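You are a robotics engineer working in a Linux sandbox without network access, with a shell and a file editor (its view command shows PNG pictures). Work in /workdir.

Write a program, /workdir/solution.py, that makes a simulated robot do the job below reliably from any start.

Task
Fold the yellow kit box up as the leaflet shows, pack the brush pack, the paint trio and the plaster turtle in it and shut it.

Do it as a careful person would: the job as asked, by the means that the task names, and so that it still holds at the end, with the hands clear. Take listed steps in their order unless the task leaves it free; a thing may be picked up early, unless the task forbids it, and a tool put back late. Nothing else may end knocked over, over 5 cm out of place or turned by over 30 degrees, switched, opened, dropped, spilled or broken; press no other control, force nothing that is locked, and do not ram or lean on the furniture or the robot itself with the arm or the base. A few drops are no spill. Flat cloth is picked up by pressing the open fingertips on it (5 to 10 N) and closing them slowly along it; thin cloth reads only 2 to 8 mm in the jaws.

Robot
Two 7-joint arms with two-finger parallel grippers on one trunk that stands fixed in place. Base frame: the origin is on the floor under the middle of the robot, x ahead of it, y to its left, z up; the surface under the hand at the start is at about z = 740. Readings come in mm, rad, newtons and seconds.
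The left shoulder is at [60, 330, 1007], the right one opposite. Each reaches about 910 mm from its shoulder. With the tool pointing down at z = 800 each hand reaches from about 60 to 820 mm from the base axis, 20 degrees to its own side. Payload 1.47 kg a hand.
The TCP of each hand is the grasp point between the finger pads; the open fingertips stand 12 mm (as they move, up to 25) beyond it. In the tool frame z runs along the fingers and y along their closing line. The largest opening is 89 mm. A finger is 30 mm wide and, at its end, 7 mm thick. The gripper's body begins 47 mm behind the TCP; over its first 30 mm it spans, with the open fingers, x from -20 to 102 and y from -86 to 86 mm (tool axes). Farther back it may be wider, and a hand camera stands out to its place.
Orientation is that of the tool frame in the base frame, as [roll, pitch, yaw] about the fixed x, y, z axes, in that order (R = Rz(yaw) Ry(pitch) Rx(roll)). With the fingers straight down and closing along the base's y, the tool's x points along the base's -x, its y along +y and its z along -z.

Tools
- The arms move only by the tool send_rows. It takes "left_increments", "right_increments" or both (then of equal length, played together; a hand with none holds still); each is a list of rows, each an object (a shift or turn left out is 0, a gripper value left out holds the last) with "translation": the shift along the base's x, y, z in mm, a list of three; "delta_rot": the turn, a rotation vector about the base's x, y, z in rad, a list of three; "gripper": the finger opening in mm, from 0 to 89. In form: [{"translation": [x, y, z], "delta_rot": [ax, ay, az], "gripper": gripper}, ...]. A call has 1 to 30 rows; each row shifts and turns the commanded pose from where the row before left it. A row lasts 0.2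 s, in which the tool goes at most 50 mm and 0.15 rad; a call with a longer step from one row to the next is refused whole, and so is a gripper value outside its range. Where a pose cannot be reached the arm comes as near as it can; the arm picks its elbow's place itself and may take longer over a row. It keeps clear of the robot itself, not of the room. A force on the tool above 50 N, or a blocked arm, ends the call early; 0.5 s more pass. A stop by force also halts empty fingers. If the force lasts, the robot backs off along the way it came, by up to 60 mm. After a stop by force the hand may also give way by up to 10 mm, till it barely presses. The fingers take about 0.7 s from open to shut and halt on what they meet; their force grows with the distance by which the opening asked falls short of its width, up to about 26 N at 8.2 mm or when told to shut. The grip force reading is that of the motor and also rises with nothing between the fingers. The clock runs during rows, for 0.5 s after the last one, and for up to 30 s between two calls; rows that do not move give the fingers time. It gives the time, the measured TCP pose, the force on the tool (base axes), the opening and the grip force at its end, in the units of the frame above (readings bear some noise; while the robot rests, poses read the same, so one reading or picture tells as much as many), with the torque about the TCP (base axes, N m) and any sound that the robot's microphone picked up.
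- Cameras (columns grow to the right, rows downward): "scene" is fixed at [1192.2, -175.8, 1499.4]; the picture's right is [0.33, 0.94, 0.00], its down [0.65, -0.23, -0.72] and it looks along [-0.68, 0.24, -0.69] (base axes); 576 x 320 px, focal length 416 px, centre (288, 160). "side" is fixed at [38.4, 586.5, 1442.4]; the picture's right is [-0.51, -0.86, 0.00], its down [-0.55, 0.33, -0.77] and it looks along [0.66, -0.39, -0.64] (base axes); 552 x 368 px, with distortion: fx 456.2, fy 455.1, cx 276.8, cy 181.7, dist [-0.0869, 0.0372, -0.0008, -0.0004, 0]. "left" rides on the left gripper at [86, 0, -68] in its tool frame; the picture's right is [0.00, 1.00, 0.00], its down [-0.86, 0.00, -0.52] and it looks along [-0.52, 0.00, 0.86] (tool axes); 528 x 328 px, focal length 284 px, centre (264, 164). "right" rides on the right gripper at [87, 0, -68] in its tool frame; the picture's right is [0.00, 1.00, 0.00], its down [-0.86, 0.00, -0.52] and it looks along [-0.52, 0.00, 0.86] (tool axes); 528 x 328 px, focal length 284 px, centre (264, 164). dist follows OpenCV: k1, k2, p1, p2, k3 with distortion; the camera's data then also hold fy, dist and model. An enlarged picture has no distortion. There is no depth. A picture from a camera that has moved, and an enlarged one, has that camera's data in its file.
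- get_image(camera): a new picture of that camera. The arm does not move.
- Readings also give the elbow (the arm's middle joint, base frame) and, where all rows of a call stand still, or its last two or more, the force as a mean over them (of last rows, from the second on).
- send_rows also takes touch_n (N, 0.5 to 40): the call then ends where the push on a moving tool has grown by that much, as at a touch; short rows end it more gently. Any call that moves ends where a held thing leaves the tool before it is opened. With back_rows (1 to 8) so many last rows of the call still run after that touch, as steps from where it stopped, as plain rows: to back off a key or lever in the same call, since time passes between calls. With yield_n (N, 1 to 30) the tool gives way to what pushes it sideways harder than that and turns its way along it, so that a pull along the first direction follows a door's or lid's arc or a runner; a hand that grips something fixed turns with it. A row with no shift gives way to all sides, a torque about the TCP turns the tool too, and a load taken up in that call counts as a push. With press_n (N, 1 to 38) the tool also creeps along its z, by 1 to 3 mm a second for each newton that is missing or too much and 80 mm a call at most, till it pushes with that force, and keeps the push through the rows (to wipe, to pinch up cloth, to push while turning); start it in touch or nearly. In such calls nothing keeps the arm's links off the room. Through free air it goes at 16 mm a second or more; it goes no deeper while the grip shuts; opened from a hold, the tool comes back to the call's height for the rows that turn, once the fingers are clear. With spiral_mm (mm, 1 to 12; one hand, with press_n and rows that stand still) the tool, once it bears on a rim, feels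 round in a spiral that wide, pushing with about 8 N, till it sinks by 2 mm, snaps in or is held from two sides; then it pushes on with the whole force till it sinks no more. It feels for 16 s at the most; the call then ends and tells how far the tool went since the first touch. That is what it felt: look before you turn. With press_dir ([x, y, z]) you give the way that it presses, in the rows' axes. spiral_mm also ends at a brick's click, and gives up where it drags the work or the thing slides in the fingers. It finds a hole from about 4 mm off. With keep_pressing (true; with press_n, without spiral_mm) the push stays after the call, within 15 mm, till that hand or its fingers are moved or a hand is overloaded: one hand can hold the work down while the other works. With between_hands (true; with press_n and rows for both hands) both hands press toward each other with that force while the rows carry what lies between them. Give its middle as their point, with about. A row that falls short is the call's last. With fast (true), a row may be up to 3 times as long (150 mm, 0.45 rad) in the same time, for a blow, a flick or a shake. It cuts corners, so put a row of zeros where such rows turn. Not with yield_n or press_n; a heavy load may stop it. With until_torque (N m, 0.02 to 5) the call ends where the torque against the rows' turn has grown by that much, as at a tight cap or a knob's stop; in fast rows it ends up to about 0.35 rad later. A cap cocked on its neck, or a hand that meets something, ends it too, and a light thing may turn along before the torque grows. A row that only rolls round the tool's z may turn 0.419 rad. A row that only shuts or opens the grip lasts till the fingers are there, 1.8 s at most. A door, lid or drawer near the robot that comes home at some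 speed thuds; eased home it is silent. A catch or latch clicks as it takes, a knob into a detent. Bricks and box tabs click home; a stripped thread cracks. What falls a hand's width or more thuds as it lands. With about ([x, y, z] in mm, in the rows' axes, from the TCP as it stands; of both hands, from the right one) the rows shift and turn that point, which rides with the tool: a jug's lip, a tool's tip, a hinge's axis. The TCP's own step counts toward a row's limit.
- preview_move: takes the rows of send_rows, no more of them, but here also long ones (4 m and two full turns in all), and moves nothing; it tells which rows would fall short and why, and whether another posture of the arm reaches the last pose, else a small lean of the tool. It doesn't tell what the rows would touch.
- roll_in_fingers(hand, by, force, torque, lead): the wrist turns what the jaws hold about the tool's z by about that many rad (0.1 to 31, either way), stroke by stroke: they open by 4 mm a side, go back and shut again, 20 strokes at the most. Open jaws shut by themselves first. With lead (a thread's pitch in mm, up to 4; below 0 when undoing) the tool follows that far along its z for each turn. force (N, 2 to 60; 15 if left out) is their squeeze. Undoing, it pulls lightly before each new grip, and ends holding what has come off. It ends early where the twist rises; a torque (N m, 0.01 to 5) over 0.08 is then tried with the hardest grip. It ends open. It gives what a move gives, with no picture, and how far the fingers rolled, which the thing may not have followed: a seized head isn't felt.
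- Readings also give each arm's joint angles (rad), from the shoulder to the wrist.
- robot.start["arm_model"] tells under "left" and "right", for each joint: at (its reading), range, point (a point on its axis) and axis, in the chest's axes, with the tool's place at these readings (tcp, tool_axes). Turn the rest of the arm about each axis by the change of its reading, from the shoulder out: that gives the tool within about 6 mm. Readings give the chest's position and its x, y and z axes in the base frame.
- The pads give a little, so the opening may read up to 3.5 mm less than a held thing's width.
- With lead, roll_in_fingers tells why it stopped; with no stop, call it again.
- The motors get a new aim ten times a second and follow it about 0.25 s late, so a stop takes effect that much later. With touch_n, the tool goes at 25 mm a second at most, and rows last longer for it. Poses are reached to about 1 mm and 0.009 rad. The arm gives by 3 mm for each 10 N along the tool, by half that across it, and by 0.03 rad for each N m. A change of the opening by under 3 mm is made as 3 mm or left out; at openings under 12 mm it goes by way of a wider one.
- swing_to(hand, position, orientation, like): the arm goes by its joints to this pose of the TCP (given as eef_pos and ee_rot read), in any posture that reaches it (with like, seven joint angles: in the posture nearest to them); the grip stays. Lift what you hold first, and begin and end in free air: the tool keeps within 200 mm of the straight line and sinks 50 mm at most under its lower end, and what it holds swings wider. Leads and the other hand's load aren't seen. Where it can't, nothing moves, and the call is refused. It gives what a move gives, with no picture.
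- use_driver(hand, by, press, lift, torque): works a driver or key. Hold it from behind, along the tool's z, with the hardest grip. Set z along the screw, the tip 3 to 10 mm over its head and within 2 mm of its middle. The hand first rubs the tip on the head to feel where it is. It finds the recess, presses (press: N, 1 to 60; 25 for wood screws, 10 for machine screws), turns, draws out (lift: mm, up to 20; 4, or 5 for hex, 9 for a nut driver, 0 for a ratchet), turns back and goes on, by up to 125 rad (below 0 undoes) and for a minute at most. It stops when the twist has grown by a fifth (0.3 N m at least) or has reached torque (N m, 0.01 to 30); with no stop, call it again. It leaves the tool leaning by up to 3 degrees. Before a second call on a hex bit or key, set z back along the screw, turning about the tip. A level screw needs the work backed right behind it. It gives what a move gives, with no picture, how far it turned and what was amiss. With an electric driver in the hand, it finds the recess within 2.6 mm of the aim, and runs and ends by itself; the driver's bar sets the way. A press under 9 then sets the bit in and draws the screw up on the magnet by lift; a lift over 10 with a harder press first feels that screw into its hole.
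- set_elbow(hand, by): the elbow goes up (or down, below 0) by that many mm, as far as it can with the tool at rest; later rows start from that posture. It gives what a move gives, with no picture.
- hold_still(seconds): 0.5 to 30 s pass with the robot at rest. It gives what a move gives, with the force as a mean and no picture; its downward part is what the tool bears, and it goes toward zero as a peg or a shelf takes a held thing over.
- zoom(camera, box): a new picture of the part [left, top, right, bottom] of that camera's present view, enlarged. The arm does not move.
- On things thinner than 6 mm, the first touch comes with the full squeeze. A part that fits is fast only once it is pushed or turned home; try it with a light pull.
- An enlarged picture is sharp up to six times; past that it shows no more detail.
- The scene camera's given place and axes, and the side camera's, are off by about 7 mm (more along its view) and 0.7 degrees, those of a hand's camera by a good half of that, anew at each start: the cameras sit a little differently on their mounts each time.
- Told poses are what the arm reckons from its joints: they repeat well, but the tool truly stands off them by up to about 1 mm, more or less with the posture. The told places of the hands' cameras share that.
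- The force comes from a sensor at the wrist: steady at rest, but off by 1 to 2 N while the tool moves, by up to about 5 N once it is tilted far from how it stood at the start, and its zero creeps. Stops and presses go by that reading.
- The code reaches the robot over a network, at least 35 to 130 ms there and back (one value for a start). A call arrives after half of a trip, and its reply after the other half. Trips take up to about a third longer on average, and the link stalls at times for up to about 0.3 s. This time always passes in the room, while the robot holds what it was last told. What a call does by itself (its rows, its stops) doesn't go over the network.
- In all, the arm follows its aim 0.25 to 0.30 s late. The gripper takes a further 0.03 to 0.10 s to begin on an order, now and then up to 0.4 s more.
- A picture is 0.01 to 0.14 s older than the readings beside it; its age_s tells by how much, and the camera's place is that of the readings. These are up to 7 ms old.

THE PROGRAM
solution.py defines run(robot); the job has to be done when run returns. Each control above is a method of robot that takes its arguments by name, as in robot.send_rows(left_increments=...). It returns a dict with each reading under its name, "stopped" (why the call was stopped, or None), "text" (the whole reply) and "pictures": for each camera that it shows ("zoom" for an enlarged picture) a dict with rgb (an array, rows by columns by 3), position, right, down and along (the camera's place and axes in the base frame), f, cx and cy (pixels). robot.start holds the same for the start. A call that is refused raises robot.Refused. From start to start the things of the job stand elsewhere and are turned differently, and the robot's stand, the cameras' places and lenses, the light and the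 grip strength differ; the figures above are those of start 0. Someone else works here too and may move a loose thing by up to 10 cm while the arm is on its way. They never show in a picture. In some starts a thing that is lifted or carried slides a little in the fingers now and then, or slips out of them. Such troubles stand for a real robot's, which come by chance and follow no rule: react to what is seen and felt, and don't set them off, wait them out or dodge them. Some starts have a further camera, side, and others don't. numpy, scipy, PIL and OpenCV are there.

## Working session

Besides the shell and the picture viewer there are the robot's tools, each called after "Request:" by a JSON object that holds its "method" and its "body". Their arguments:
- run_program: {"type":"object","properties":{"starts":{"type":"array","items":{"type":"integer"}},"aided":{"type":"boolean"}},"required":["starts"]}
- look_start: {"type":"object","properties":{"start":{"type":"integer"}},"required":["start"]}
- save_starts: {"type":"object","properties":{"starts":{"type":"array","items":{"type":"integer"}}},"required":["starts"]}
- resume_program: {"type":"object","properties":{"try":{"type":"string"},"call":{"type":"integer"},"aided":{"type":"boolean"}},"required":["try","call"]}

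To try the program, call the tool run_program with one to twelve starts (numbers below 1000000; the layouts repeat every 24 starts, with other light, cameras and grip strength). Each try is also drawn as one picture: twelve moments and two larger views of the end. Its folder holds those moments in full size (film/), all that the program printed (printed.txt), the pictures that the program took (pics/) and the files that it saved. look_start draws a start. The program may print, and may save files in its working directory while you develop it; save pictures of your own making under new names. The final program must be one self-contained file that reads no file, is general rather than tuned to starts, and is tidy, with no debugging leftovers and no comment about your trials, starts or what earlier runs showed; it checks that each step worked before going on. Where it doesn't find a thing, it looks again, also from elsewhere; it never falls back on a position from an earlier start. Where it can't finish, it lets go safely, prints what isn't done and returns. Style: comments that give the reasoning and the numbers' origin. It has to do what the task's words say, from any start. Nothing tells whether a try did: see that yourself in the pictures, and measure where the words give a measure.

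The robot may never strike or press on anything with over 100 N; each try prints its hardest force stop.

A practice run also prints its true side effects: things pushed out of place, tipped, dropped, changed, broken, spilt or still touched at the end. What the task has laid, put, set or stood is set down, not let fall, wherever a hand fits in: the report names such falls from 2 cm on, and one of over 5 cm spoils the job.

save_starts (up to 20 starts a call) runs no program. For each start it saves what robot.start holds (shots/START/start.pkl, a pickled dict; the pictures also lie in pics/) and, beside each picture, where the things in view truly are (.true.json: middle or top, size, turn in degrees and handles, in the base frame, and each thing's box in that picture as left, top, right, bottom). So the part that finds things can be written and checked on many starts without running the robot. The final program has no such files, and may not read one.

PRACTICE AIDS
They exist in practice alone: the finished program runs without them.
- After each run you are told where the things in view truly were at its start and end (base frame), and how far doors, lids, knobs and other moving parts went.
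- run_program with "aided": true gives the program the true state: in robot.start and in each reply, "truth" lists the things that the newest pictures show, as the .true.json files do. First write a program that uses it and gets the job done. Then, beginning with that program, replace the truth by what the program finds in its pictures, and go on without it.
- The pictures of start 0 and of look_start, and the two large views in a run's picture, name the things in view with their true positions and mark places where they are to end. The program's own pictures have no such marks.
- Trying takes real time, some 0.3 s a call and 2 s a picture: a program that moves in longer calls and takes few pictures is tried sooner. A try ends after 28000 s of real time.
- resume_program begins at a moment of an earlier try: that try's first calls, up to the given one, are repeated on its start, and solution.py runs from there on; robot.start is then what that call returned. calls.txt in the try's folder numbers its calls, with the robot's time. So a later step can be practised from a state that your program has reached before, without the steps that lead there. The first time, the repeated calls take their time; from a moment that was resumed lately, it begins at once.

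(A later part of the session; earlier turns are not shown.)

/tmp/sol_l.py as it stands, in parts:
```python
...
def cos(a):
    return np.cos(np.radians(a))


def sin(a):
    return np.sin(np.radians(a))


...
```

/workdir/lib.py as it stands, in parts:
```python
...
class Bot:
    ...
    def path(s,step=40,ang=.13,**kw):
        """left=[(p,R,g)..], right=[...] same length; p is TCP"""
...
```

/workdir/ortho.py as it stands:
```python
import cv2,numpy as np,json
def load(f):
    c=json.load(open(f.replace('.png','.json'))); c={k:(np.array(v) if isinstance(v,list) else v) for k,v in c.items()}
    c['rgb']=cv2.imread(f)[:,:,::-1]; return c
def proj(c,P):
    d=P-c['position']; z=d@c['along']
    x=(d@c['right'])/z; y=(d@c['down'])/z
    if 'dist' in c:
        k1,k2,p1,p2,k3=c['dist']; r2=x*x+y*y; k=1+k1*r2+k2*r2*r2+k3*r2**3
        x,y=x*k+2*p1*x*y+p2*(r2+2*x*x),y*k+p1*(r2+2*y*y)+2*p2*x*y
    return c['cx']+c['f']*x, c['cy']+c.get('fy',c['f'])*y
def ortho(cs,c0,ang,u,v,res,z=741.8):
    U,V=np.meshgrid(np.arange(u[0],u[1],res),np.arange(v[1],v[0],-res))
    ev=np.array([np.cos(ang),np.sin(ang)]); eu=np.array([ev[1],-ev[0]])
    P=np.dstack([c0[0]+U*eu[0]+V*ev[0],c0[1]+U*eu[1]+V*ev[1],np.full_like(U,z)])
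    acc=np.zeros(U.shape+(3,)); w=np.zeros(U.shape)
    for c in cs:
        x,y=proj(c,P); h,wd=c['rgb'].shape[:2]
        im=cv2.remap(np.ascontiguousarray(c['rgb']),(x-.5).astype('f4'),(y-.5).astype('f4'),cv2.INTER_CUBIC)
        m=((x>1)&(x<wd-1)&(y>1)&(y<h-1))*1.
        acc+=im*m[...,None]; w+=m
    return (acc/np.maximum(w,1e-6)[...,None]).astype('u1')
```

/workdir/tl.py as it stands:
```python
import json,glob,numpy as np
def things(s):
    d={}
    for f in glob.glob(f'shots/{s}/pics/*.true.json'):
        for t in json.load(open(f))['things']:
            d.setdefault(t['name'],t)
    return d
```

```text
truly, at the end (base frame, mm): yellow kit box middle [506.0, -190.0, 741.0], turned -74.0 degrees; brush pack middle [834.0, -331.0, 748.0], turned -36.0 degrees; yellow kit box inside top [510.0, -189.0, 742.0], turned -74.0 degrees; paint trio middle [675.0, -372.0, 749.0], turned 92.0 degrees; plaster turtle middle [628.0, 143.0, 749.0], turned 177.0 degrees; yellow kit box right back ear middle [611.0, -275.0, 741.0], turned to 0.0 degrees (shut 90.0, open 0.0); yellow kit box right inner wall middle [555.0, -362.0, 741.0], turned to 0.0 degrees (shut 90.0, open 0.0); yellow kit box right lid wing middle [688.0, -245.0, 741.0], turned to 0.0 degrees (shut 90.0, open 0.0); yellow kit box right wall top middle [547.0, -334.0, 741.0], turned to 0.0 degrees (shut 90.0, open 0.0); yellow kit box right outer wall middle [538.0, -304.0, 741.0], turned to -0.0 degrees (shut 90.0, open 0.0); yellow kit box left lid wing middle [631.0, -47.0, 741.0], turned to 0.0 degrees (shut 90.0, open 0.0); yellow kit box left back ear middle [551.0, -62.0, 741.0], turned to 0.0 degrees (shut 90.0, open 0.0); yellow kit box right front ear middle [461.0, -318.0, 741.0], turned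 to -0.0 degrees (shut 90.0, open 0.0); yellow kit box back wall middle [583.0, -168.0, 741.0], turned to -0.0 degrees (shut 90.0, open 0.0); yellow kit box lid middle [658.0, -146.0, 741.0], turned to -0.0 degrees (shut 90.0, open 0.0); yellow kit box left inner wall middle [457.0, -18.0, 741.0], turned to 0.0 degrees (shut 90.0, open 0.0)
truly, parts that move: yellow kit box left inner wall turns from 90 (shut) to 0 (open) degrees: 0 at the start, 0 to 0 on the way, 0 at the end; yellow kit box left wall top turns from 90 (shut) to 0 (open) degrees: 0 at the start, 0 to 0 on the way, 0 at the end; yellow kit box left outer wall turns from 90 (shut) to 0 (open) degrees: -0 at the start, -0 to -0 on the way, -0 at the end; yellow kit box left back ear turns from 90 (shut) to 0 (open) degrees: 0 at the start, 0 to 0 on the way, 0 at the end; yellow kit box left front ear turns from 90 (shut) to 0 (open) degrees: -0 at the start, -0 to -0 on the way, -0 at the end; yellow kit box left lid wing turns from 90 (shut) to 0 (open) degrees: 0 at the start, 0 to 0 on the way, 0 at the end; yellow kit box right front ear turns from 90 (shut) to 0 (open) degrees: -0 at the start, -0 to -0 on the way, -0 at the end; yellow kit box front wall turns from 90 (shut) to 0 (open) degrees: 0 at the start, 0 to 0 on the way, 0 at the end

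start 38: the program ran to its end; ended at 45 s after 27 calls; force stops 0; side effects: none; picture: runs/055_start38/film.png
truly, at the start (base frame, mm): yellow kit box middle [508.0, 171.0, 741.0], turned -173.0 degrees; brush pack middle [669.0, -300.0, 748.0], turned -66.0 degrees; yellow kit box inside top [509.0, 167.0, 742.0], turned -173.0 degrees; paint trio middle [571.0, -233.0, 749.0], turned 28.0 degrees; plaster turtle middle [705.0, 368.0, 749.0], turned 30.0 degrees; yellow kit box tuck flap middle [535.0, -62.0, 741.0], turned to -0.0 degrees (shut 90.0, open 0.0); yellow kit box right lid wing middle [424.0, 0.0, 741.0], turned to 0.0 degrees (shut 90.0, open 0.0); yellow kit box lid middle [527.0, 13.0, 741.0], turned to -0.0 degrees (shut 90.0, open 0.0); yellow kit box right outer wall middle [390.0, 157.0, 741.0], turned to -0.0 degrees (shut 90.0, open 0.0); yellow kit box right front ear middle [389.0, 236.0, 741.0], turned to -0.0 degrees (shut 90.0, open 0.0); yellow kit box right wall top middle [360.0, 154.0, 741.0], turned to -0.0 degrees (shut 90.0, open 0.0); yellow kit box front wall middle [499.0, 250.0, 741.0], turned to 0.0 degrees (shut 90.0, open 0.0); yellow kit box right inner wall middle [330.0, 150.0, 741.0], turned to -0.0 degrees (shut 90.0, open 0.0); yellow kit box right back ear middle [407.0, 80.0, 741.0], turned to 0.0 degrees (shut 90.0, open 0.0); yellow kit box back wall middle [517.0, 92.0, 741.0], turned to -0.0 degrees (shut 90.0, open 0.0); yellow kit box left lid wing middle [629.0, 24.0, 741.0], turned to 0.0 degrees (shut 90.0, open 0.0)
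truly, at the end (base frame, mm): yellow kit box middle [508.0, 171.0, 741.0], turned -173.0 degrees; brush pack middle [669.0, -300.0, 748.0], turned -66.0 degrees; yellow kit box inside top [509.0, 167.0, 742.0], turned -173.0 degrees; paint trio middle [571.0, -233.0, 749.0], turned 28.0 degrees; plaster turtle middle [705.0, 368.0, 749.0], turned 30.0 degrees; yellow kit box left front ear middle [609.0, 262.0, 741.0], turned to -0.0 degrees (shut 90.0, open 0.0); yellow kit box tuck flap middle [535.0, -62.0, 741.0], turned to -0.0 degrees (shut 90.0, open 0.0); yellow kit box left inner wall middle [686.0, 192.0, 741.0], turned to 0.0 degrees (shut 90.0, open 0.0); yellow kit box left wall top middle [656.0, 189.0, 741.0], turned to 0.0 degrees (shut 90.0, open 0.0); yellow kit box left outer wall middle [626.0, 185.0, 741.0], turned to -0.0 degrees (shut 90.0, open 0.0); yellow kit box front wall middle [499.0, 250.0, 741.0], turned to 0.0 degrees (shut 90.0, open 0.0); yellow kit box lid middle [527.0, 13.0, 741.0], turned to -0.0 degrees (shut 90.0, open 0.0); yellow kit box left lid wing middle [629.0, 24.0, 741.0], turned to 0.0 degrees (shut 90.0, open 0.0); yellow kit box left back ear middle [628.0, 106.0, 741.0], turned to 0.0 degrees (shut 90.0, open 0.0); yellow kit box right lid wing middle [424.0, 0.0, 741.0], turned to 0.0 degrees (shut 90.0, open 0.0); yellow kit box back wall middle [517.0, 92.0, 741.0], turned to -0.0 degrees (shut 90.0, open 0.0)
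truly, parts that move: yellow kit box tuck flap turns from 90 (shut) to 0 (open) degrees: -0 at the start, -0 to -0 on the way, -0 at the end; yellow kit box right lid wing turns from 90 (shut) to 0 (open) degrees: 0 at the start, 0 to 0 on the way, 0 at the end; yellow kit box lid turns from 90 (shut) to 0 (open) degrees: -0 at the start, -0 to -0 on the way, -0 at the end; yellow kit box right outer wall turns from 90 (shut) to 0 (open) degrees: -0 at the start, -0 to -0 on the way, -0 at the end; yellow kit box right front ear turns from 90 (shut) to 0 (open) degrees: -0 at the start, -0 to -0 on the way, -0 at the end; yellow kit box right wall top turns from 90 (shut) to 0 (open) degrees: -0 at the start, -0 to -0 on the way, -0 at the end; yellow kit box front wall turns from 90 (shut) to 0 (open) degrees: 0 at the start, 0 to 0 on the way, 0 at the end; yellow kit box right inner wall turns from 90 (shut) to 0 (open) degrees: -0 at the start, -0 to -0 on the way, -0 at the end

start 40: the program ran to its end; ended at 45 s after 27 calls; force stops 0; side effects: none; picture: runs/055_start40/film.png
truly, at the start (base frame, mm): yellow kit box middle [406.0, -30.0, 741.0], turned -116.0 degrees; brush pack middle [619.0, -242.0, 748.0], turned 68.0 degrees; yellow kit box inside top [410.0, -32.0, 742.0], turned -116.0 degrees; paint trio middle [474.0, -299.0, 749.0], turned -92.0 degrees; plaster turtle middle [383.0, 315.0, 749.0], turned -20.0 degrees; yellow kit box right lid wing middle [504.0, -194.0, 741.0], turned to 0.0 degrees (shut 90.0, open 0.0); yellow kit box right back ear middle [427.0, -164.0, 741.0], turned to 0.0 degrees (shut 90.0, open 0.0); yellow kit box right wall top middle [340.0, -164.0, 741.0], turned to 0.0 degrees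 (shut 90.0, open 0.0); yellow kit box right inner wall middle [327.0, -190.0, 741.0], turned to 0.0 degrees (shut 90.0, open 0.0); yellow kit box right outer wall middle [353.0, -137.0, 741.0], turned to -0.0 degrees (shut 90.0, open 0.0); yellow kit box lid middle [549.0, -101.0, 741.0], turned to -0.0 degrees (shut 90.0, open 0.0); yellow kit box back wall middle [478.0, -66.0, 741.0], turned to -0.0 degrees (shut 90.0, open 0.0); yellow kit box tuck flap middle [616.0, -135.0, 741.0], turned to -0.0 degrees (shut 90.0, open 0.0); yellow kit box left front ear middle [386.0, 104.0, 741.0], turned to -0.0 degrees (shut 90.0, open 0.0); yellow kit box right front ear middle [287.0, -95.0, 741.0], turned to -0.0 degrees (shut 90.0, open 0.0); yellow kit box left outer wall middle [459.0, 77.0, 741.0], turned to -0.0 degrees (shut 90.0, open 0.0)
truly, at the end (base frame, mm): yellow kit box middle [406.0, -30.0, 741.0], turned -116.0 degrees; brush pack middle [619.0, -242.0, 748.0], turned 68.0 degrees; yellow kit box inside top [410.0, -32.0, 742.0], turned -116.0 degrees; paint trio middle [474.0, -299.0, 749.0], turned -92.0 degrees; plaster turtle middle [383.0, 315.0, 749.0], turned -20.0 degrees; yellow kit box right lid wing middle [504.0, -194.0, 741.0], turned to 0.0 degrees (shut 90.0, open 0.0); yellow kit box right back ear middle [427.0, -164.0, 741.0], turned to 0.0 degrees (shut 90.0, open 0.0); yellow kit box right inner wall middle [327.0, -190.0, 741.0], turned to 0.0 degrees (shut 90.0, open 0.0); yellow kit box right wall top middle [340.0, -164.0, 741.0], turned to 0.0 degrees (shut 90.0, open 0.0); yellow kit box right outer wall middle [353.0, -137.0, 741.0], turned to -0.0 degrees (shut 90.0, open 0.0); yellow kit box left front ear middle [386.0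, 104.0, 741.0], turned to -0.0 degrees (shut 90.0, open 0.0); yellow kit box left inner wall middle [486.0, 130.0, 741.0], turned to 0.0 degrees (shut 90.0, open 0.0); yellow kit box lid middle [549.0, -101.0, 741.0], turned to -0.0 degrees (shut 90.0, open 0.0); yellow kit box tuck flap middle [616.0, -135.0, 741.0], turned to -0.0 degrees (shut 90.0, open 0.0); yellow kit box left wall top middle [473.0, 104.0, 741.0], turned to 0.0 degrees (shut 90.0, open 0.0); yellow kit box back wall middle [478.0, -66.0, 741.0], turned to -0.0 degrees (shut 90.0, open 0.0)
truly, parts that move: yellow kit box right lid wing turns from 90 (shut) to 0 (open) degrees: 0 at the start, 0 to 0 on the way, 0 at the end; yellow kit box right back ear turns from 90 (shut) to 0 (open) degrees: 0 at the start, 0 to 0 on the way, 0 at the end; yellow kit box right wall top turns from 90 (shut) to 0 (open) degrees: 0 at the start, 0 to 0 on the way, 0 at the end; yellow kit box right inner wall turns from 90 (shut) to 0 (open) degrees: 0 at the start, 0 to 0 on the way, 0 at the end; yellow kit box right outer wall turns from 90 (shut) to 0 (open) degrees: -0 at the start, -0 to -0 on the way, -0 at the end; yellow kit box lid turns from 90 (shut) to 0 (open) degrees: -0 at the start, -0 to -0 on the way, -0 at the end; yellow kit box back wall turns from 90 (shut) to 0 (open) degrees: -0 at the start, -0 to -0 on the way, -0 at the end; yellow kit box tuck flap turns from 90 (shut) to 0 (open) degrees: -0 at the start, -0 to -0 on the way, -0 at the end

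start 42: the program ran to its end; ended at 42 s after 27 calls; force stops 0; side effects: none; picture: runs/055_start42/film.png
truly, at the start (base frame, mm): yellow kit box middle [637.0, 67.0, 741.0], turned 53.0 degrees; brush pack middle [663.0, -201.0, 748.0], turned -61.0 degrees; yellow kit box inside top [634.0, 69.0, 742.0], turned 53.0 degrees; paint trio middle [591.0, -231.0, 749.0], turned 81.0 degrees; plaster turtle middle [504.0, 350.0, 749.0], turned -128.0 degrees; yellow kit box tuck flap middle [450.0, 209.0, 741.0], turned to -0.0 degrees (shut 90.0, open 0.0); yellow kit box lid middle [510.0, 163.0, 741.0], turned to -0.0 degrees (shut 90.0, open 0.0); yellow kit box right lid wing middle [572.0, 246.0, 741.0], turned to 0.0 degrees (shut 90.0, open 0.0); yellow kit box back wall middle [573.0, 115.0, 741.0], turned to -0.0 degrees (shut 90.0, open 0.0); yellow kit box left lid wing middle [447.0, 82.0, 741.0], turned to 0.0 degrees (shut 90.0, open 0.0); yellow kit box right back ear middle [642.0, 202.0, 741.0], turned to 0.0 degrees (shut 90.0, open 0.0); yellow kit box left back ear middle [507.0, 26.0, 741.0], turned to 0.0 degrees (shut 90.0, open 0.0); yellow kit box right outer wall middle [709.0, 161.0, 741.0], turned to -0.0 degrees (shut 90.0, open 0.0); yellow kit box right wall top middle [727.0, 185.0, 741.0], turned to 0.0 degrees (shut 90.0, open 0.0); yellow kit box left inner wall middle [528.0, -76.0, 741.0], turned to 0.0 degrees (shut 90.0, open 0.0); yellow kit box left outer wall middle [565.0, -28.0, 741.0], turned to -0.0 degrees (shut 90.0, open 0.0)
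truly, at the end (base frame, mm): yellow kit box middle [637.0, 67.0, 741.0], turned 53.0 degrees; brush pack middle [663.0, -201.0, 748.0], turned -61.0 degrees; yellow kit box inside top [634.0, 69.0, 742.0], turned 53.0 degrees; paint trio middle [591.0, -231.0, 749.0], turned 81.0 degrees; plaster turtle middle [504.0, 350.0, 749.0], turned -128.0 degrees; yellow kit box right lid wing middle [572.0, 246.0, 741.0], turned to 0.0 degrees (shut 90.0, open 0.0); yellow kit box tuck flap middle [450.0, 209.0, 741.0], turned to -0.0 degrees (shut 90.0, open 0.0); yellow kit box left front ear middle [632.0, -69.0, 741.0], turned to -0.0 degrees (shut 90.0, open 0.0); yellow kit box left inner wall middle [528.0, -76.0, 741.0], turned to 0.0 degrees (shut 90.0, open 0.0); yellow kit box left wall top middle [546.0, -52.0, 741.0], turned to 0.0 degrees (shut 90.0, open 0.0); yellow kit box lid middle [510.0, 163.0, 741.0], turned to -0.0 degrees (shut 90.0, open 0.0); yellow kit box right back ear middle [642.0, 202.0, 741.0], turned to 0.0 degrees (shut 90.0, open 0.0); yellow kit box left outer wall middle [565.0, -28.0, 741.0], turned to -0.0 degrees (shut 90.0, open 0.0); yellow kit box back wall middle [573.0, 115.0, 741.0], turned to -0.0 degrees (shut 90.0, open 0.0); yellow kit box left back ear middle [507.0, 26.0, 741.0], turned to 0.0 degrees (shut 90.0, open 0.0); yellow kit box front wall middle [700.0, 18.0, 741.0], turned to 0.0 degrees (shut 90.0, open 0.0)
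truly, parts that move: yellow kit box tuck flap turns from 90 (shut) to 0 (open) degrees: -0 at the start, -0 to -0 on the way, -0 at the end; yellow kit box lid turns from 90 (shut) to 0 (open) degrees: -0 at the start, -0 to -0 on the way, -0 at the end; yellow kit box right lid wing turns from 90 (shut) to 0 (open) degrees: 0 at the start, 0 to 0 on the way, 0 at the end; yellow kit box back wall turns from 90 (shut) to 0 (open) degrees: -0 at the start, -0 to -0 on the way, -0 at the end; yellow kit box left lid wing turns from 90 (shut) to 0 (open) degrees: 0 at the start, 0 to 0 on the way, 0 at the end; yellow kit box right back ear turns from 90 (shut) to 0 (open) degrees: 0 at the start, 0 to 0 on the way, 0 at the end; yellow kit box left back ear turns from 90 (shut) to 0 (open) degrees: 0 at the start, 0 to 0 on the way, 0 at the end; yellow kit box right outer wall turns from 90 (shut) to 0 (open) degrees: -0 at the start, -0 to -0 on the way, -0 at the end

start 45: the program ran to its end; ended at 42 s after 27 calls; force stops 0; side effects: none; picture: runs/055_start45/film.png
truly, at the start (base frame, mm): yellow kit box middle [532.0, -1.0, 741.0], turned 167.0 degrees; brush pack middle [658.0, -302.0, 748.0], turned 59.0 degrees; yellow kit box inside top [531.0, -5.0, 742.0], turned 167.0 degrees; paint trio middle [429.0, -290.0, 749.0], turned -41.0 degrees; plaster turtle middle [410.0, 228.0, 749.0], turned 47.0 degrees; yellow kit box tuck flap middle [478.0, -229.0, 741.0], turned to -0.0 degrees (shut 90.0, open 0.0); yellow kit box right lid wing middle [395.0, -133.0, 741.0], turned to 0.0 degrees (shut 90.0, open 0.0); yellow kit box right front ear middle [442.0, 101.0, 741.0], turned to -0.0 degrees (shut 90.0, open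 0.0); yellow kit box lid middle [495.0, -156.0, 741.0], turned to -0.0 degrees (shut 90.0, open 0.0); yellow kit box right outer wall middle [416.0, 26.0, 741.0], turned to -0.0 degrees (shut 90.0, open 0.0); yellow kit box right wall top middle [387.0, 33.0, 741.0], turned to 0.0 degrees (shut 90.0, open 0.0); yellow kit box front wall middle [550.0, 77.0, 741.0], turned to 0.0 degrees (shut 90.0, open 0.0); yellow kit box right inner wall middle [357.0, 40.0, 741.0], turned to 0.0 degrees (shut 90.0, open 0.0); yellow kit box right back ear middle [406.0, -52.0, 741.0], turned to 0.0 degrees (shut 90.0, open 0.0); yellow kit box back wall middle [514.0, -79.0, 741.0], turned to -0.0 degrees (shut 90.0, open 0.0); yellow kit box left lid wing middle [596.0, -180.0, 741.0], turned to 0.0 degrees (shut 90.0, open 0.0)
truly, at the end (base frame, mm): yellow kit box middle [532.0, -1.0, 741.0], turned 167.0 degrees; brush pack middle [658.0, -302.0, 748.0], turned 59.0 degrees; yellow kit box inside top [531.0, -5.0, 742.0], turned 167.0 degrees; paint trio middle [429.0, -290.0, 749.0], turned -41.0 degrees; plaster turtle middle [410.0, 228.0, 749.0], turned 47.0 degrees; yellow kit box tuck flap middle [478.0, -229.0, 741.0], turned to -0.0 degrees (shut 90.0, open 0.0); yellow kit box right front ear middle [442.0, 101.0, 741.0], turned to -0.0 degrees (shut 90.0, open 0.0); yellow kit box lid middle [495.0, -156.0, 741.0], turned to -0.0 degrees (shut 90.0, open 0.0); yellow kit box right lid wing middle [395.0, -133.0, 741.0], turned to 0.0 degrees (shut 90.0, open 0.0); yellow kit box right inner wall middle [357.0, 40.0, 741.0], turned to 0.0 degrees (shut 90.0, open 0.0); yellow kit box right wall top middle [387.0, 33.0, 741.0], turned to 0.0 degrees (shut 90.0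, open 0.0); yellow kit box left lid wing middle [596.0, -180.0, 741.0], turned to 0.0 degrees (shut 90.0, open 0.0); yellow kit box right outer wall middle [416.0, 26.0, 741.0], turned to -0.0 degrees (shut 90.0, open 0.0); yellow kit box front wall middle [550.0, 77.0, 741.0], turned to 0.0 degrees (shut 90.0, open 0.0); yellow kit box back wall middle [514.0, -79.0, 741.0], turned to -0.0 degrees (shut 90.0, open 0.0); yellow kit box right back ear middle [406.0, -52.0, 741.0], turned to 0.0 degrees (shut 90.0, open 0.0)
truly, parts that move: yellow kit box tuck flap turns from 90 (shut) to 0 (open) degrees: -0 at the start, -0 to -0 on the way, -0 at the end; yellow kit box right lid wing turns from 90 (shut) to 0 (open) degrees: 0 at the start, 0 to 0 on the way, 0 at the end; yellow kit box right front ear turns from 90 (shut) to 0 (open) degrees: -0 at the start, -0 to -0 on the way, -0 at the end; yellow kit box lid turns from 90 (shut) to 0 (open) degrees: -0 at the start, -0 to -0 on the way, -0 at the end; yellow kit box right outer wall turns from 90 (shut) to 0 (open) degrees: -0 at the start, -0 to -0 on the way, -0 at the end; yellow kit box right wall top turns from 90 (shut) to 0 (open) degrees: 0 at the start, 0 to 0 on the way, 0 at the end; yellow kit box front wall turns from 90 (shut) to 0 (open) degrees: 0 at the start, 0 to 0 on the way, 0 at the end; yellow kit box right inner wall turns from 90 (shut) to 0 (open) degrees: 0 at the start, 0 to 0 on the way, 0 at the end

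start 46: the program ran to its end; ended at 46 s after 27 calls; force stops 0; side effects: none; picture: runs/055_start46/film.png
truly, at the start (base frame, mm): yellow kit box middle [626.0, -76.0, 741.0], turned -71.0 degrees; brush pack middle [650.0, -423.0, 748.0], turned -122.0 degrees; yellow kit box inside top [630.0, -75.0, 742.0], turned -71.0 degrees; paint trio middle [504.0, -266.0, 749.0], turned -59.0 degrees; plaster turtle middle [587.0, 248.0, 749.0], turned -142.0 degrees; yellow kit box right front ear middle [587.0, -206.0, 741.0], turned to -0.0 degrees (shut 90.0, open 0.0); yellow kit box right inner wall middle [683.0, -246.0, 741.0], turned to 0.0 degrees (shut 90.0, open 0.0); yellow kit box right wall top middle [674.0, -218.0, 741.0], turned to 0.0 degrees (shut 90.0, open 0.0); yellow kit box left front ear middle [516.0, 4.0, 741.0], turned to -0.0 degrees (shut 90.0, open 0.0); yellow kit box right outer wall middle [664.0, -189.0, 741.0], turned to -0.0 degrees (shut 90.0, open 0.0); yellow kit box left inner wall middle [568.0, 94.0, 741.0], turned to 0.0 degrees (shut 90.0, open 0.0); yellow kit box left wall top middle [578.0, 65.0, 741.0], turned to 0.0 degrees (shut 90.0, open 0.0); yellow kit box front wall middle [550.0, -102.0, 741.0], turned to 0.0 degrees (shut 90.0, open 0.0); yellow kit box left outer wall middle [588.0, 37.0, 741.0], turned to -0.0 degrees (shut 90.0, open 0.0); yellow kit box left back ear middle [664.0, 54.0, 741.0], turned to 0.0 degrees (shut 90.0, open 0.0); yellow kit box right back ear middle [736.0, -156.0, 741.0], turned to 0.0 degrees (shut 90.0, open 0.0)
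truly, at the end (base frame, mm): yellow kit box middle [626.0, -76.0, 741.0], turned -71.0 degrees; brush pack middle [650.0, -423.0, 748.0], turned -122.0 degrees; yellow kit box inside top [630.0, -75.0, 742.0], turned -71.0 degrees; paint trio middle [504.0, -266.0, 749.0], turned -59.0 degrees; plaster turtle middle [587.0, 248.0, 749.0], turned -142.0 degrees; yellow kit box right front ear middle [587.0, -206.0, 741.0], turned to -0.0 degrees (shut 90.0, open 0.0); yellow kit box left inner wall middle [568.0, 94.0, 741.0], turned to 0.0 degrees (shut 90.0, open 0.0); yellow kit box front wall middle [550.0, -102.0, 741.0], turned to 0.0 degrees (shut 90.0, open 0.0); yellow kit box right wall top middle [674.0, -218.0, 741.0], turned to 0.0 degrees (shut 90.0, open 0.0); yellow kit box right outer wall middle [664.0, -189.0, 741.0], turned to -0.0 degrees (shut 90.0, open 0.0); yellow kit box right inner wall middle [683.0, -246.0, 741.0], turned to 0.0 degrees (shut 90.0, open 0.0); yellow kit box left wall top middle [578.0, 65.0, 741.0], turned to 0.0 degrees (shut 90.0, open 0.0); yellow kit box left back ear middle [664.0, 54.0, 741.0], turned to 0.0 degrees (shut 90.0, open 0.0); yellow kit box left outer wall middle [588.0, 37.0, 741.0], turned to -0.0 degrees (shut 90.0, open 0.0); yellow kit box left lid wing middle [745.0, 73.0, 741.0], turned to 0.0 degrees (shut 90.0, open 0.0); yellow kit box right back ear middle [736.0, -156.0, 741.0], turned to 0.0 degrees (shut 90.0, open 0.0)
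truly, parts that move: yellow kit box right front ear turns from 90 (shut) to 0 (open) degrees: -0 at the start, -0 to -0 on the way, -0 at the end; yellow kit box right inner wall turns from 90 (shut) to 0 (open) degrees: 0 at the start, 0 to 0 on the way, 0 at the end; yellow kit box right wall top turns from 90 (shut) to 0 (open) degrees: 0 at the start, 0 to 0 on the way, 0 at the end; yellow kit box left front ear turns from 90 (shut) to 0 (open) degrees: -0 at the start, -0 to -0 on the way, -0 at the end; yellow kit box right outer wall turns from 90 (shut) to 0 (open) degrees: -0 at the start, -0 to -0 on the way, -0 at the end; yellow kit box left inner wall turns from 90 (shut) to 0 (open) degrees: 0 at the start, 0 to 0 on the way, 0 at the end; yellow kit box left wall top turns from 90 (shut) to 0 (open) degrees: 0 at the start, 0 to 0 on the way, 0 at the end; yellow kit box front wall turns from 90 (shut) to 0 (open) degrees: 0 at the start, 0 to 0 on the way, 0 at the end

start 47: the program ran to its end; ended at 46 s after 27 calls; force stops 0; side effects: none; picture: runs/055_start47/film.png
truly, at the start (base frame, mm): yellow kit box middle [612.0, -47.0, 741.0], turned 144.0 degrees; brush pack middle [702.0, -435.0, 748.0], turned -61.0 degrees; yellow kit box inside top [609.0, -50.0, 742.0], turned 144.0 degrees; paint trio middle [781.0, -272.0, 749.0], turned 64.0 degrees; plaster turtle middle [587.0, 356.0, 749.0], turned 35.0 degrees; yellow kit box right front ear middle [568.0, 82.0, 741.0], turned to -0.0 degrees (shut 90.0, open 0.0); yellow kit box left lid wing middle [600.0, -237.0, 741.0], turned to 0.0 degrees (shut 90.0, open 0.0); yellow kit box tuck flap middle [473.0, -236.0, 741.0], turned to -0.0 degrees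 (shut 90.0, open 0.0); yellow kit box lid middle [518.0, -175.0, 741.0], turned to -0.0 degrees (shut 90.0, open 0.0); yellow kit box front wall middle [659.0, 17.0, 741.0], turned to 0.0 degrees (shut 90.0, open 0.0); yellow kit box right wall top middle [491.0, 41.0, 741.0], turned to 0.0 degrees (shut 90.0, open 0.0); yellow kit box right outer wall middle [516.0, 24.0, 741.0], turned to -0.0 degrees (shut 90.0, open 0.0); yellow kit box left back ear middle [655.0, -176.0, 741.0], turned to 0.0 degrees (shut 90.0, open 0.0); yellow kit box right inner wall middle [467.0, 59.0, 741.0], turned to 0.0 degrees (shut 90.0, open 0.0); yellow kit box back wall middle [564.0, -111.0, 741.0], turned to -0.0 degrees (shut 90.0, open 0.0); yellow kit box right lid wing middle [434.0, -115.0, 741.0], turned to 0.0 degrees (shut 90.0, open 0.0)
truly, at the end (base frame, mm): yellow kit box middle [612.0, -47.0, 741.0], turned 144.0 degrees; brush pack middle [702.0, -435.0, 748.0], turned -61.0 degrees; yellow kit box inside top [609.0, -50.0, 742.0], turned 144.0 degrees; paint trio middle [781.0, -272.0, 749.0], turned 64.0 degrees; plaster turtle middle [587.0, 356.0, 749.0], turned 35.0 degrees; yellow kit box left inner wall middle [756.0, -153.0, 741.0], turned to 0.0 degrees (shut 90.0, open 0.0); yellow kit box left wall top middle [732.0, -135.0, 741.0], turned to 0.0 degrees (shut 90.0, open 0.0); yellow kit box left back ear middle [655.0, -176.0, 741.0], turned to 0.0 degrees (shut 90.0, open 0.0); yellow kit box left outer wall middle [708.0, -117.0, 741.0], turned to -0.0 degrees (shut 90.0, open 0.0); yellow kit box left lid wing middle [600.0, -237.0, 741.0], turned to 0.0 degrees (shut 90.0, open 0.0); yellow kit box left front ear middle [748.0, -49.0, 741.0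], turned to -0.0 degrees (shut 90.0, open 0.0); leaflet middle [984.0, -101.0, 873.0], turned -90.0 degrees; yellow kit box back wall middle [564.0, -111.0, 741.0], turned to -0.0 degrees (shut 90.0, open 0.0); yellow kit box right front ear middle [568.0, 82.0, 741.0], turned to -0.0 degrees (shut 90.0, open 0.0); yellow kit box lid middle [518.0, -175.0, 741.0], turned to -0.0 degrees (shut 90.0, open 0.0); yellow kit box tuck flap middle [473.0, -236.0, 741.0], turned to -0.0 degrees (shut 90.0, open 0.0)
truly, parts that move: yellow kit box right front ear turns from 90 (shut) to 0 (open) degrees: -0 at the start, -0 to -0 on the way, -0 at the end; yellow kit box left lid wing turns from 90 (shut) to 0 (open) degrees: 0 at the start, 0 to 0 on the way, 0 at the end; yellow kit box tuck flap turns from 90 (shut) to 0 (open) degrees: -0 at the start, -0 to -0 on the way, -0 at the end; yellow kit box lid turns from 90 (shut) to 0 (open) degrees: -0 at the start, -0 to -0 on the way, -0 at the end; yellow kit box front wall turns from 90 (shut) to 0 (open) degrees: 0 at the start, 0 to 0 on the way, 0 at the end; yellow kit box right wall top turns from 90 (shut) to 0 (open) degrees: 0 at the start, 0 to 0 on the way, 0 at the end; yellow kit box right outer wall turns from 90 (shut) to 0 (open) degrees: -0 at the start, -0 to -0 on the way, -0 at the end; yellow kit box left back ear turns from 90 (shut) to 0 (open) degrees: 0 at the start, 0 to 0 on the way, 0 at the end
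```

```bash
cd /workdir; ls runs/055_start24 runs/055_start24/pics | head -50 | tr '\n' ' '; python3 - <<'EOF'
import cv2,glob,numpy as np
ims=[]
for s in (40,33):
    fs=sorted(f for f in glob.glob(f'runs/055_start{s}/pics/*.png') if '/000' not in f)
    for i in (0,1,2,3,4,5,6,9,10,11): ims.append(cv2.resize(cv2.imread(fs[i]),(352,219),interpolation=cv2.INTER_AREA))
cv2.imwrite('v/a.png',np.vstack([np.hstack(ims[i:i+5]) for i in range(0,20,5)]))
EOF
```

```text
runs/055_start24: calls.txt film film.png log.json pics printed.txt solution.py  runs/055_start24/pics: 000_left.json 000_left.png 000_right.json 000_right.png 000_scene.json 000_scene.png 000_side.json 000_side.png 004_left.json 004_left.png 005_right.json 005_right.png 007_left.json 007_left.png 008_right.json 008_right.png 011_left.json 011_left.png 012_right.json 012_right.png 016_left.json 016_left.png 018_left.json 018_left.png 022_right.json 022_right.png 025_right.json 025_right.png 029_right.json 029_right.png 031_right.json 031_right.png 034_left.json 034_left.png 
```

View /workdir/v/a.png

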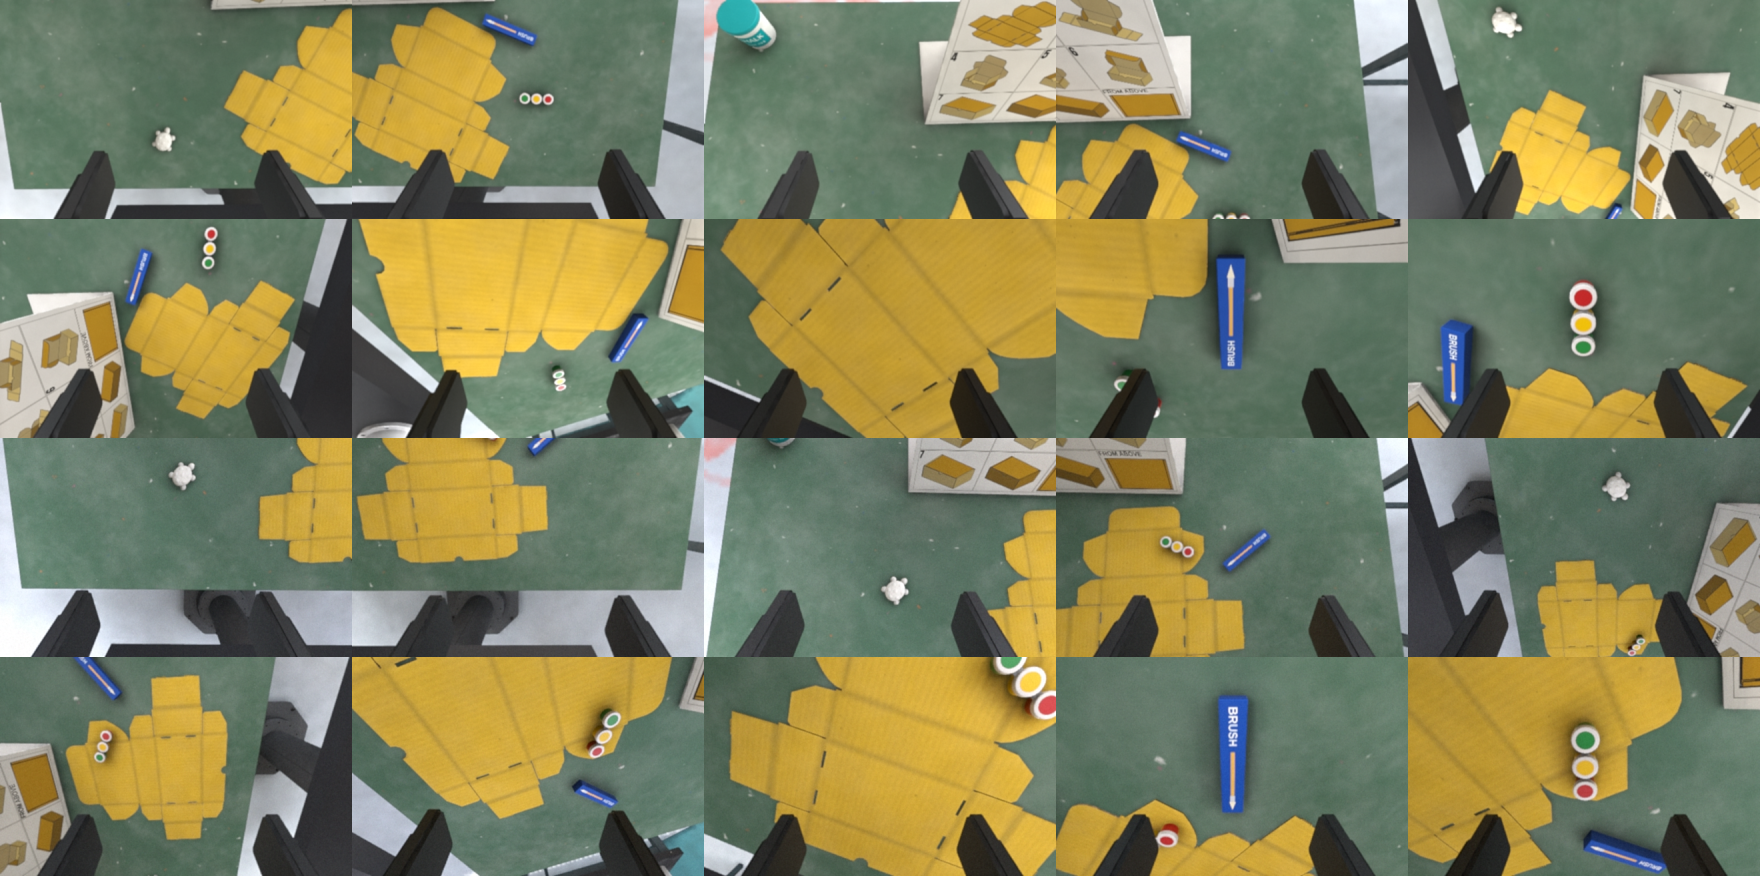

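```bash
cd /workdir; cat > /tmp/o.py <<'EOF'
import sys; sys.path.insert(0,'/workdir')
from ortho import *
import glob,json
from tl import things
np.set_printoptions(precision=2,suppress=True,linewidth=200)
def rot(p,a): a=np.radians(a); return np.asarray(p,float)@np.array([[np.cos(a),np.sin(a)],[-np.sin(a),np.cos(a)]])
def samp(c,P):
    x,y=proj(c,P); h,w=c['rgb'].shape[:2]; ok=(x>2)&(x<w-2)&(y>2)&(y<h*.64); return cv2.blur(np.ascontiguousarray(c['rgb']),(3,3))[y[ok].astype(int),x[ok].astype(int)].astype(float)
def ab(v): return np.log((v[:,[0,2]]+4)/(v[:,[1]]+4))
rs=np.random.RandomState(0)
for d in sorted(glob.glob('runs/055*')):
    s=int(d.split('start')[1]); t=things(s%24); b=t['yellow kit box']
    for cam in('left','right'):
        cs=[load(f) for f in sorted(glob.glob(f'{d}/pics/*{cam}.png'))[1:]]
        P=np.c_[rot(rs.uniform([-190,-60],[90,60],(300,2)),b['yaw']-90)+b['centre'][:2],np.full(300,742)]
        Y=np.vstack([samp(c,P) for c in cs]); P=np.c_[rs.uniform([480,490],[750,530],(300,2))*[1,1 if cam=='left' else -1],np.full(300,740)]
        G=np.vstack([samp(c,P) for c in cs]); o=''
        if cam=='left':
            W=samp(cs[-1],np.c_[rs.uniform(-8,8,(50,2))+t['plaster turtle']['centre'][:2],np.full(50,757)]); o=f'W {np.median(W,0).astype(int)} {np.median(ab(W),0)}'
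        print(s,cam[0],'Y',np.median(Y,0).astype(int),np.percentile(ab(Y),[3,97],axis=0).T.ravel(),'G',np.median(G,0).astype(int),np.percentile(ab(G),[3,97],axis=0).T.ravel(),o)
EOF
python3 /tmp/o.py
```

```text
24 l Y [189 156  58] [ 0.17  0.19 -1.04 -0.87] G [ 86 109  95] [-0.26 -0.18 -0.15 -0.11] W [196 197 192] [-0.   -0.02]
24 r Y [203 168  63] [ 0.18  0.2  -1.02 -0.86] G [107 134 119] [-0.27 -0.18 -0.14 -0.09] 
25 l Y [184 150  55] [ 0.2   0.21 -1.03 -0.88] G [ 90 113 100] [-0.28 -0.17 -0.16 -0.1 ] W [200 198 196] [ 0.01 -0.01]
25 r Y [200 164  61] [ 0.18  0.2  -1.02 -0.86] G [ 97 119 107] [-0.24 -0.17 -0.13 -0.08] 
29 l Y [204 177  66] [ 0.13  0.15 -1.01 -0.85] G [ 90 124 107] [-0.33 -0.26 -0.15 -0.11] W [206 214 211] [-0.04 -0.02]
29 r Y [198 172  65] [ 0.13  0.15 -1.01 -0.85] G [ 92 124 111] [-0.34 -0.25 -0.13 -0.08] 
32 l Y [226 185  65] [ 0.18  0.2  -1.09 -0.91] G [126 159 134] [-0.27 -0.18 -0.19 -0.14] W [247 247 235] [ 0.   -0.05]
32 r Y [216 175  63] [ 0.2   0.22 -1.05 -0.9 ] G [ 92 115  99] [-0.24 -0.18 -0.16 -0.13] 
33 l Y [204 166  61] [ 0.19  0.21 -1.03 -0.86] G [109 131 117] [-0.27 -0.14 -0.15 -0.08] W [213 209 208] [ 0.01 -0.01]
33 r Y [203 164  59] [ 0.2   0.22 -1.06 -0.88] G [100 123 106] [-0.25 -0.15 -0.17 -0.12] 
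34 l Y [216 172  57] [ 0.21  0.23 -1.14 -0.98] G [101 126  99] [-0.24 -0.17 -0.25 -0.21] W [216 208 185] [ 0.04 -0.11]
34 r Y [211 164  55] [ 0.24  0.26 -1.12 -0.95] G [ 95 114  93] [-0.22 -0.14 -0.22 -0.18] 
38 l Y [235 183  63] [ 0.23  0.25 -1.11 -0.93] G [117 136 112] [-0.21 -0.11 -0.22 -0.17] W [240 226 207] [ 0.06 -0.08]
38 r Y [203 161  54] [ 0.22  0.23 -1.12 -0.96] G [ 96 114  94] [-0.21 -0.13 -0.21 -0.16] 
40 l Y [228 185  65] [ 0.2   0.21 -1.08 -0.93] G [105 127 107] [-0.23 -0.14 -0.19 -0.14] W [244 239 226] [ 0.02 -0.06]
40 r Y [211 170  59] [ 0.21  0.22 -1.08 -0.93] G [ 98 121 102] [-0.24 -0.16 -0.19 -0.14] 
42 l Y [177 140  47] [ 0.22  0.23 -1.11 -0.95] G [ 92 111  94] [-0.24 -0.11 -0.19 -0.13] W [176 169 160] [ 0.04 -0.05]
42 r Y [223 184  66] [ 0.18  0.2  -1.06 -0.91] G [125 151 132] [-0.24 -0.17 -0.16 -0.12] 
45 l Y [211 172  61] [ 0.19  0.21 -1.08 -0.92] G [ 99 120 102] [-0.27 -0.1  -0.19 -0.11] W [227 224 213] [ 0.01 -0.05]
45 r Y [223 180  64] [ 0.2   0.22 -1.07 -0.91] G [107 131 113] [-0.24 -0.16 -0.17 -0.12] 
46 l Y [242 201  75] [ 0.15  0.19 -1.03 -0.87] G [103 134 114] [-0.28 -0.18 -0.17 -0.11] W [218 217 210] [ 0.   -0.03]
46 r Y [235 193  69] [ 0.19  0.21 -1.07 -0.91] G [114 136 117] [-0.21 -0.16 -0.17 -0.14] 
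47 l Y [211 179  65] [ 0.15  0.17 -1.03 -0.88] G [102 136 118] [-0.32 -0.23 -0.17 -0.11] W [223 230 224] [-0.03 -0.02]
47 r Y [204 168  61] [ 0.18  0.2  -1.06 -0.88] G [ 90 116 100] [-0.28 -0.2  -0.17 -0.11] 
```

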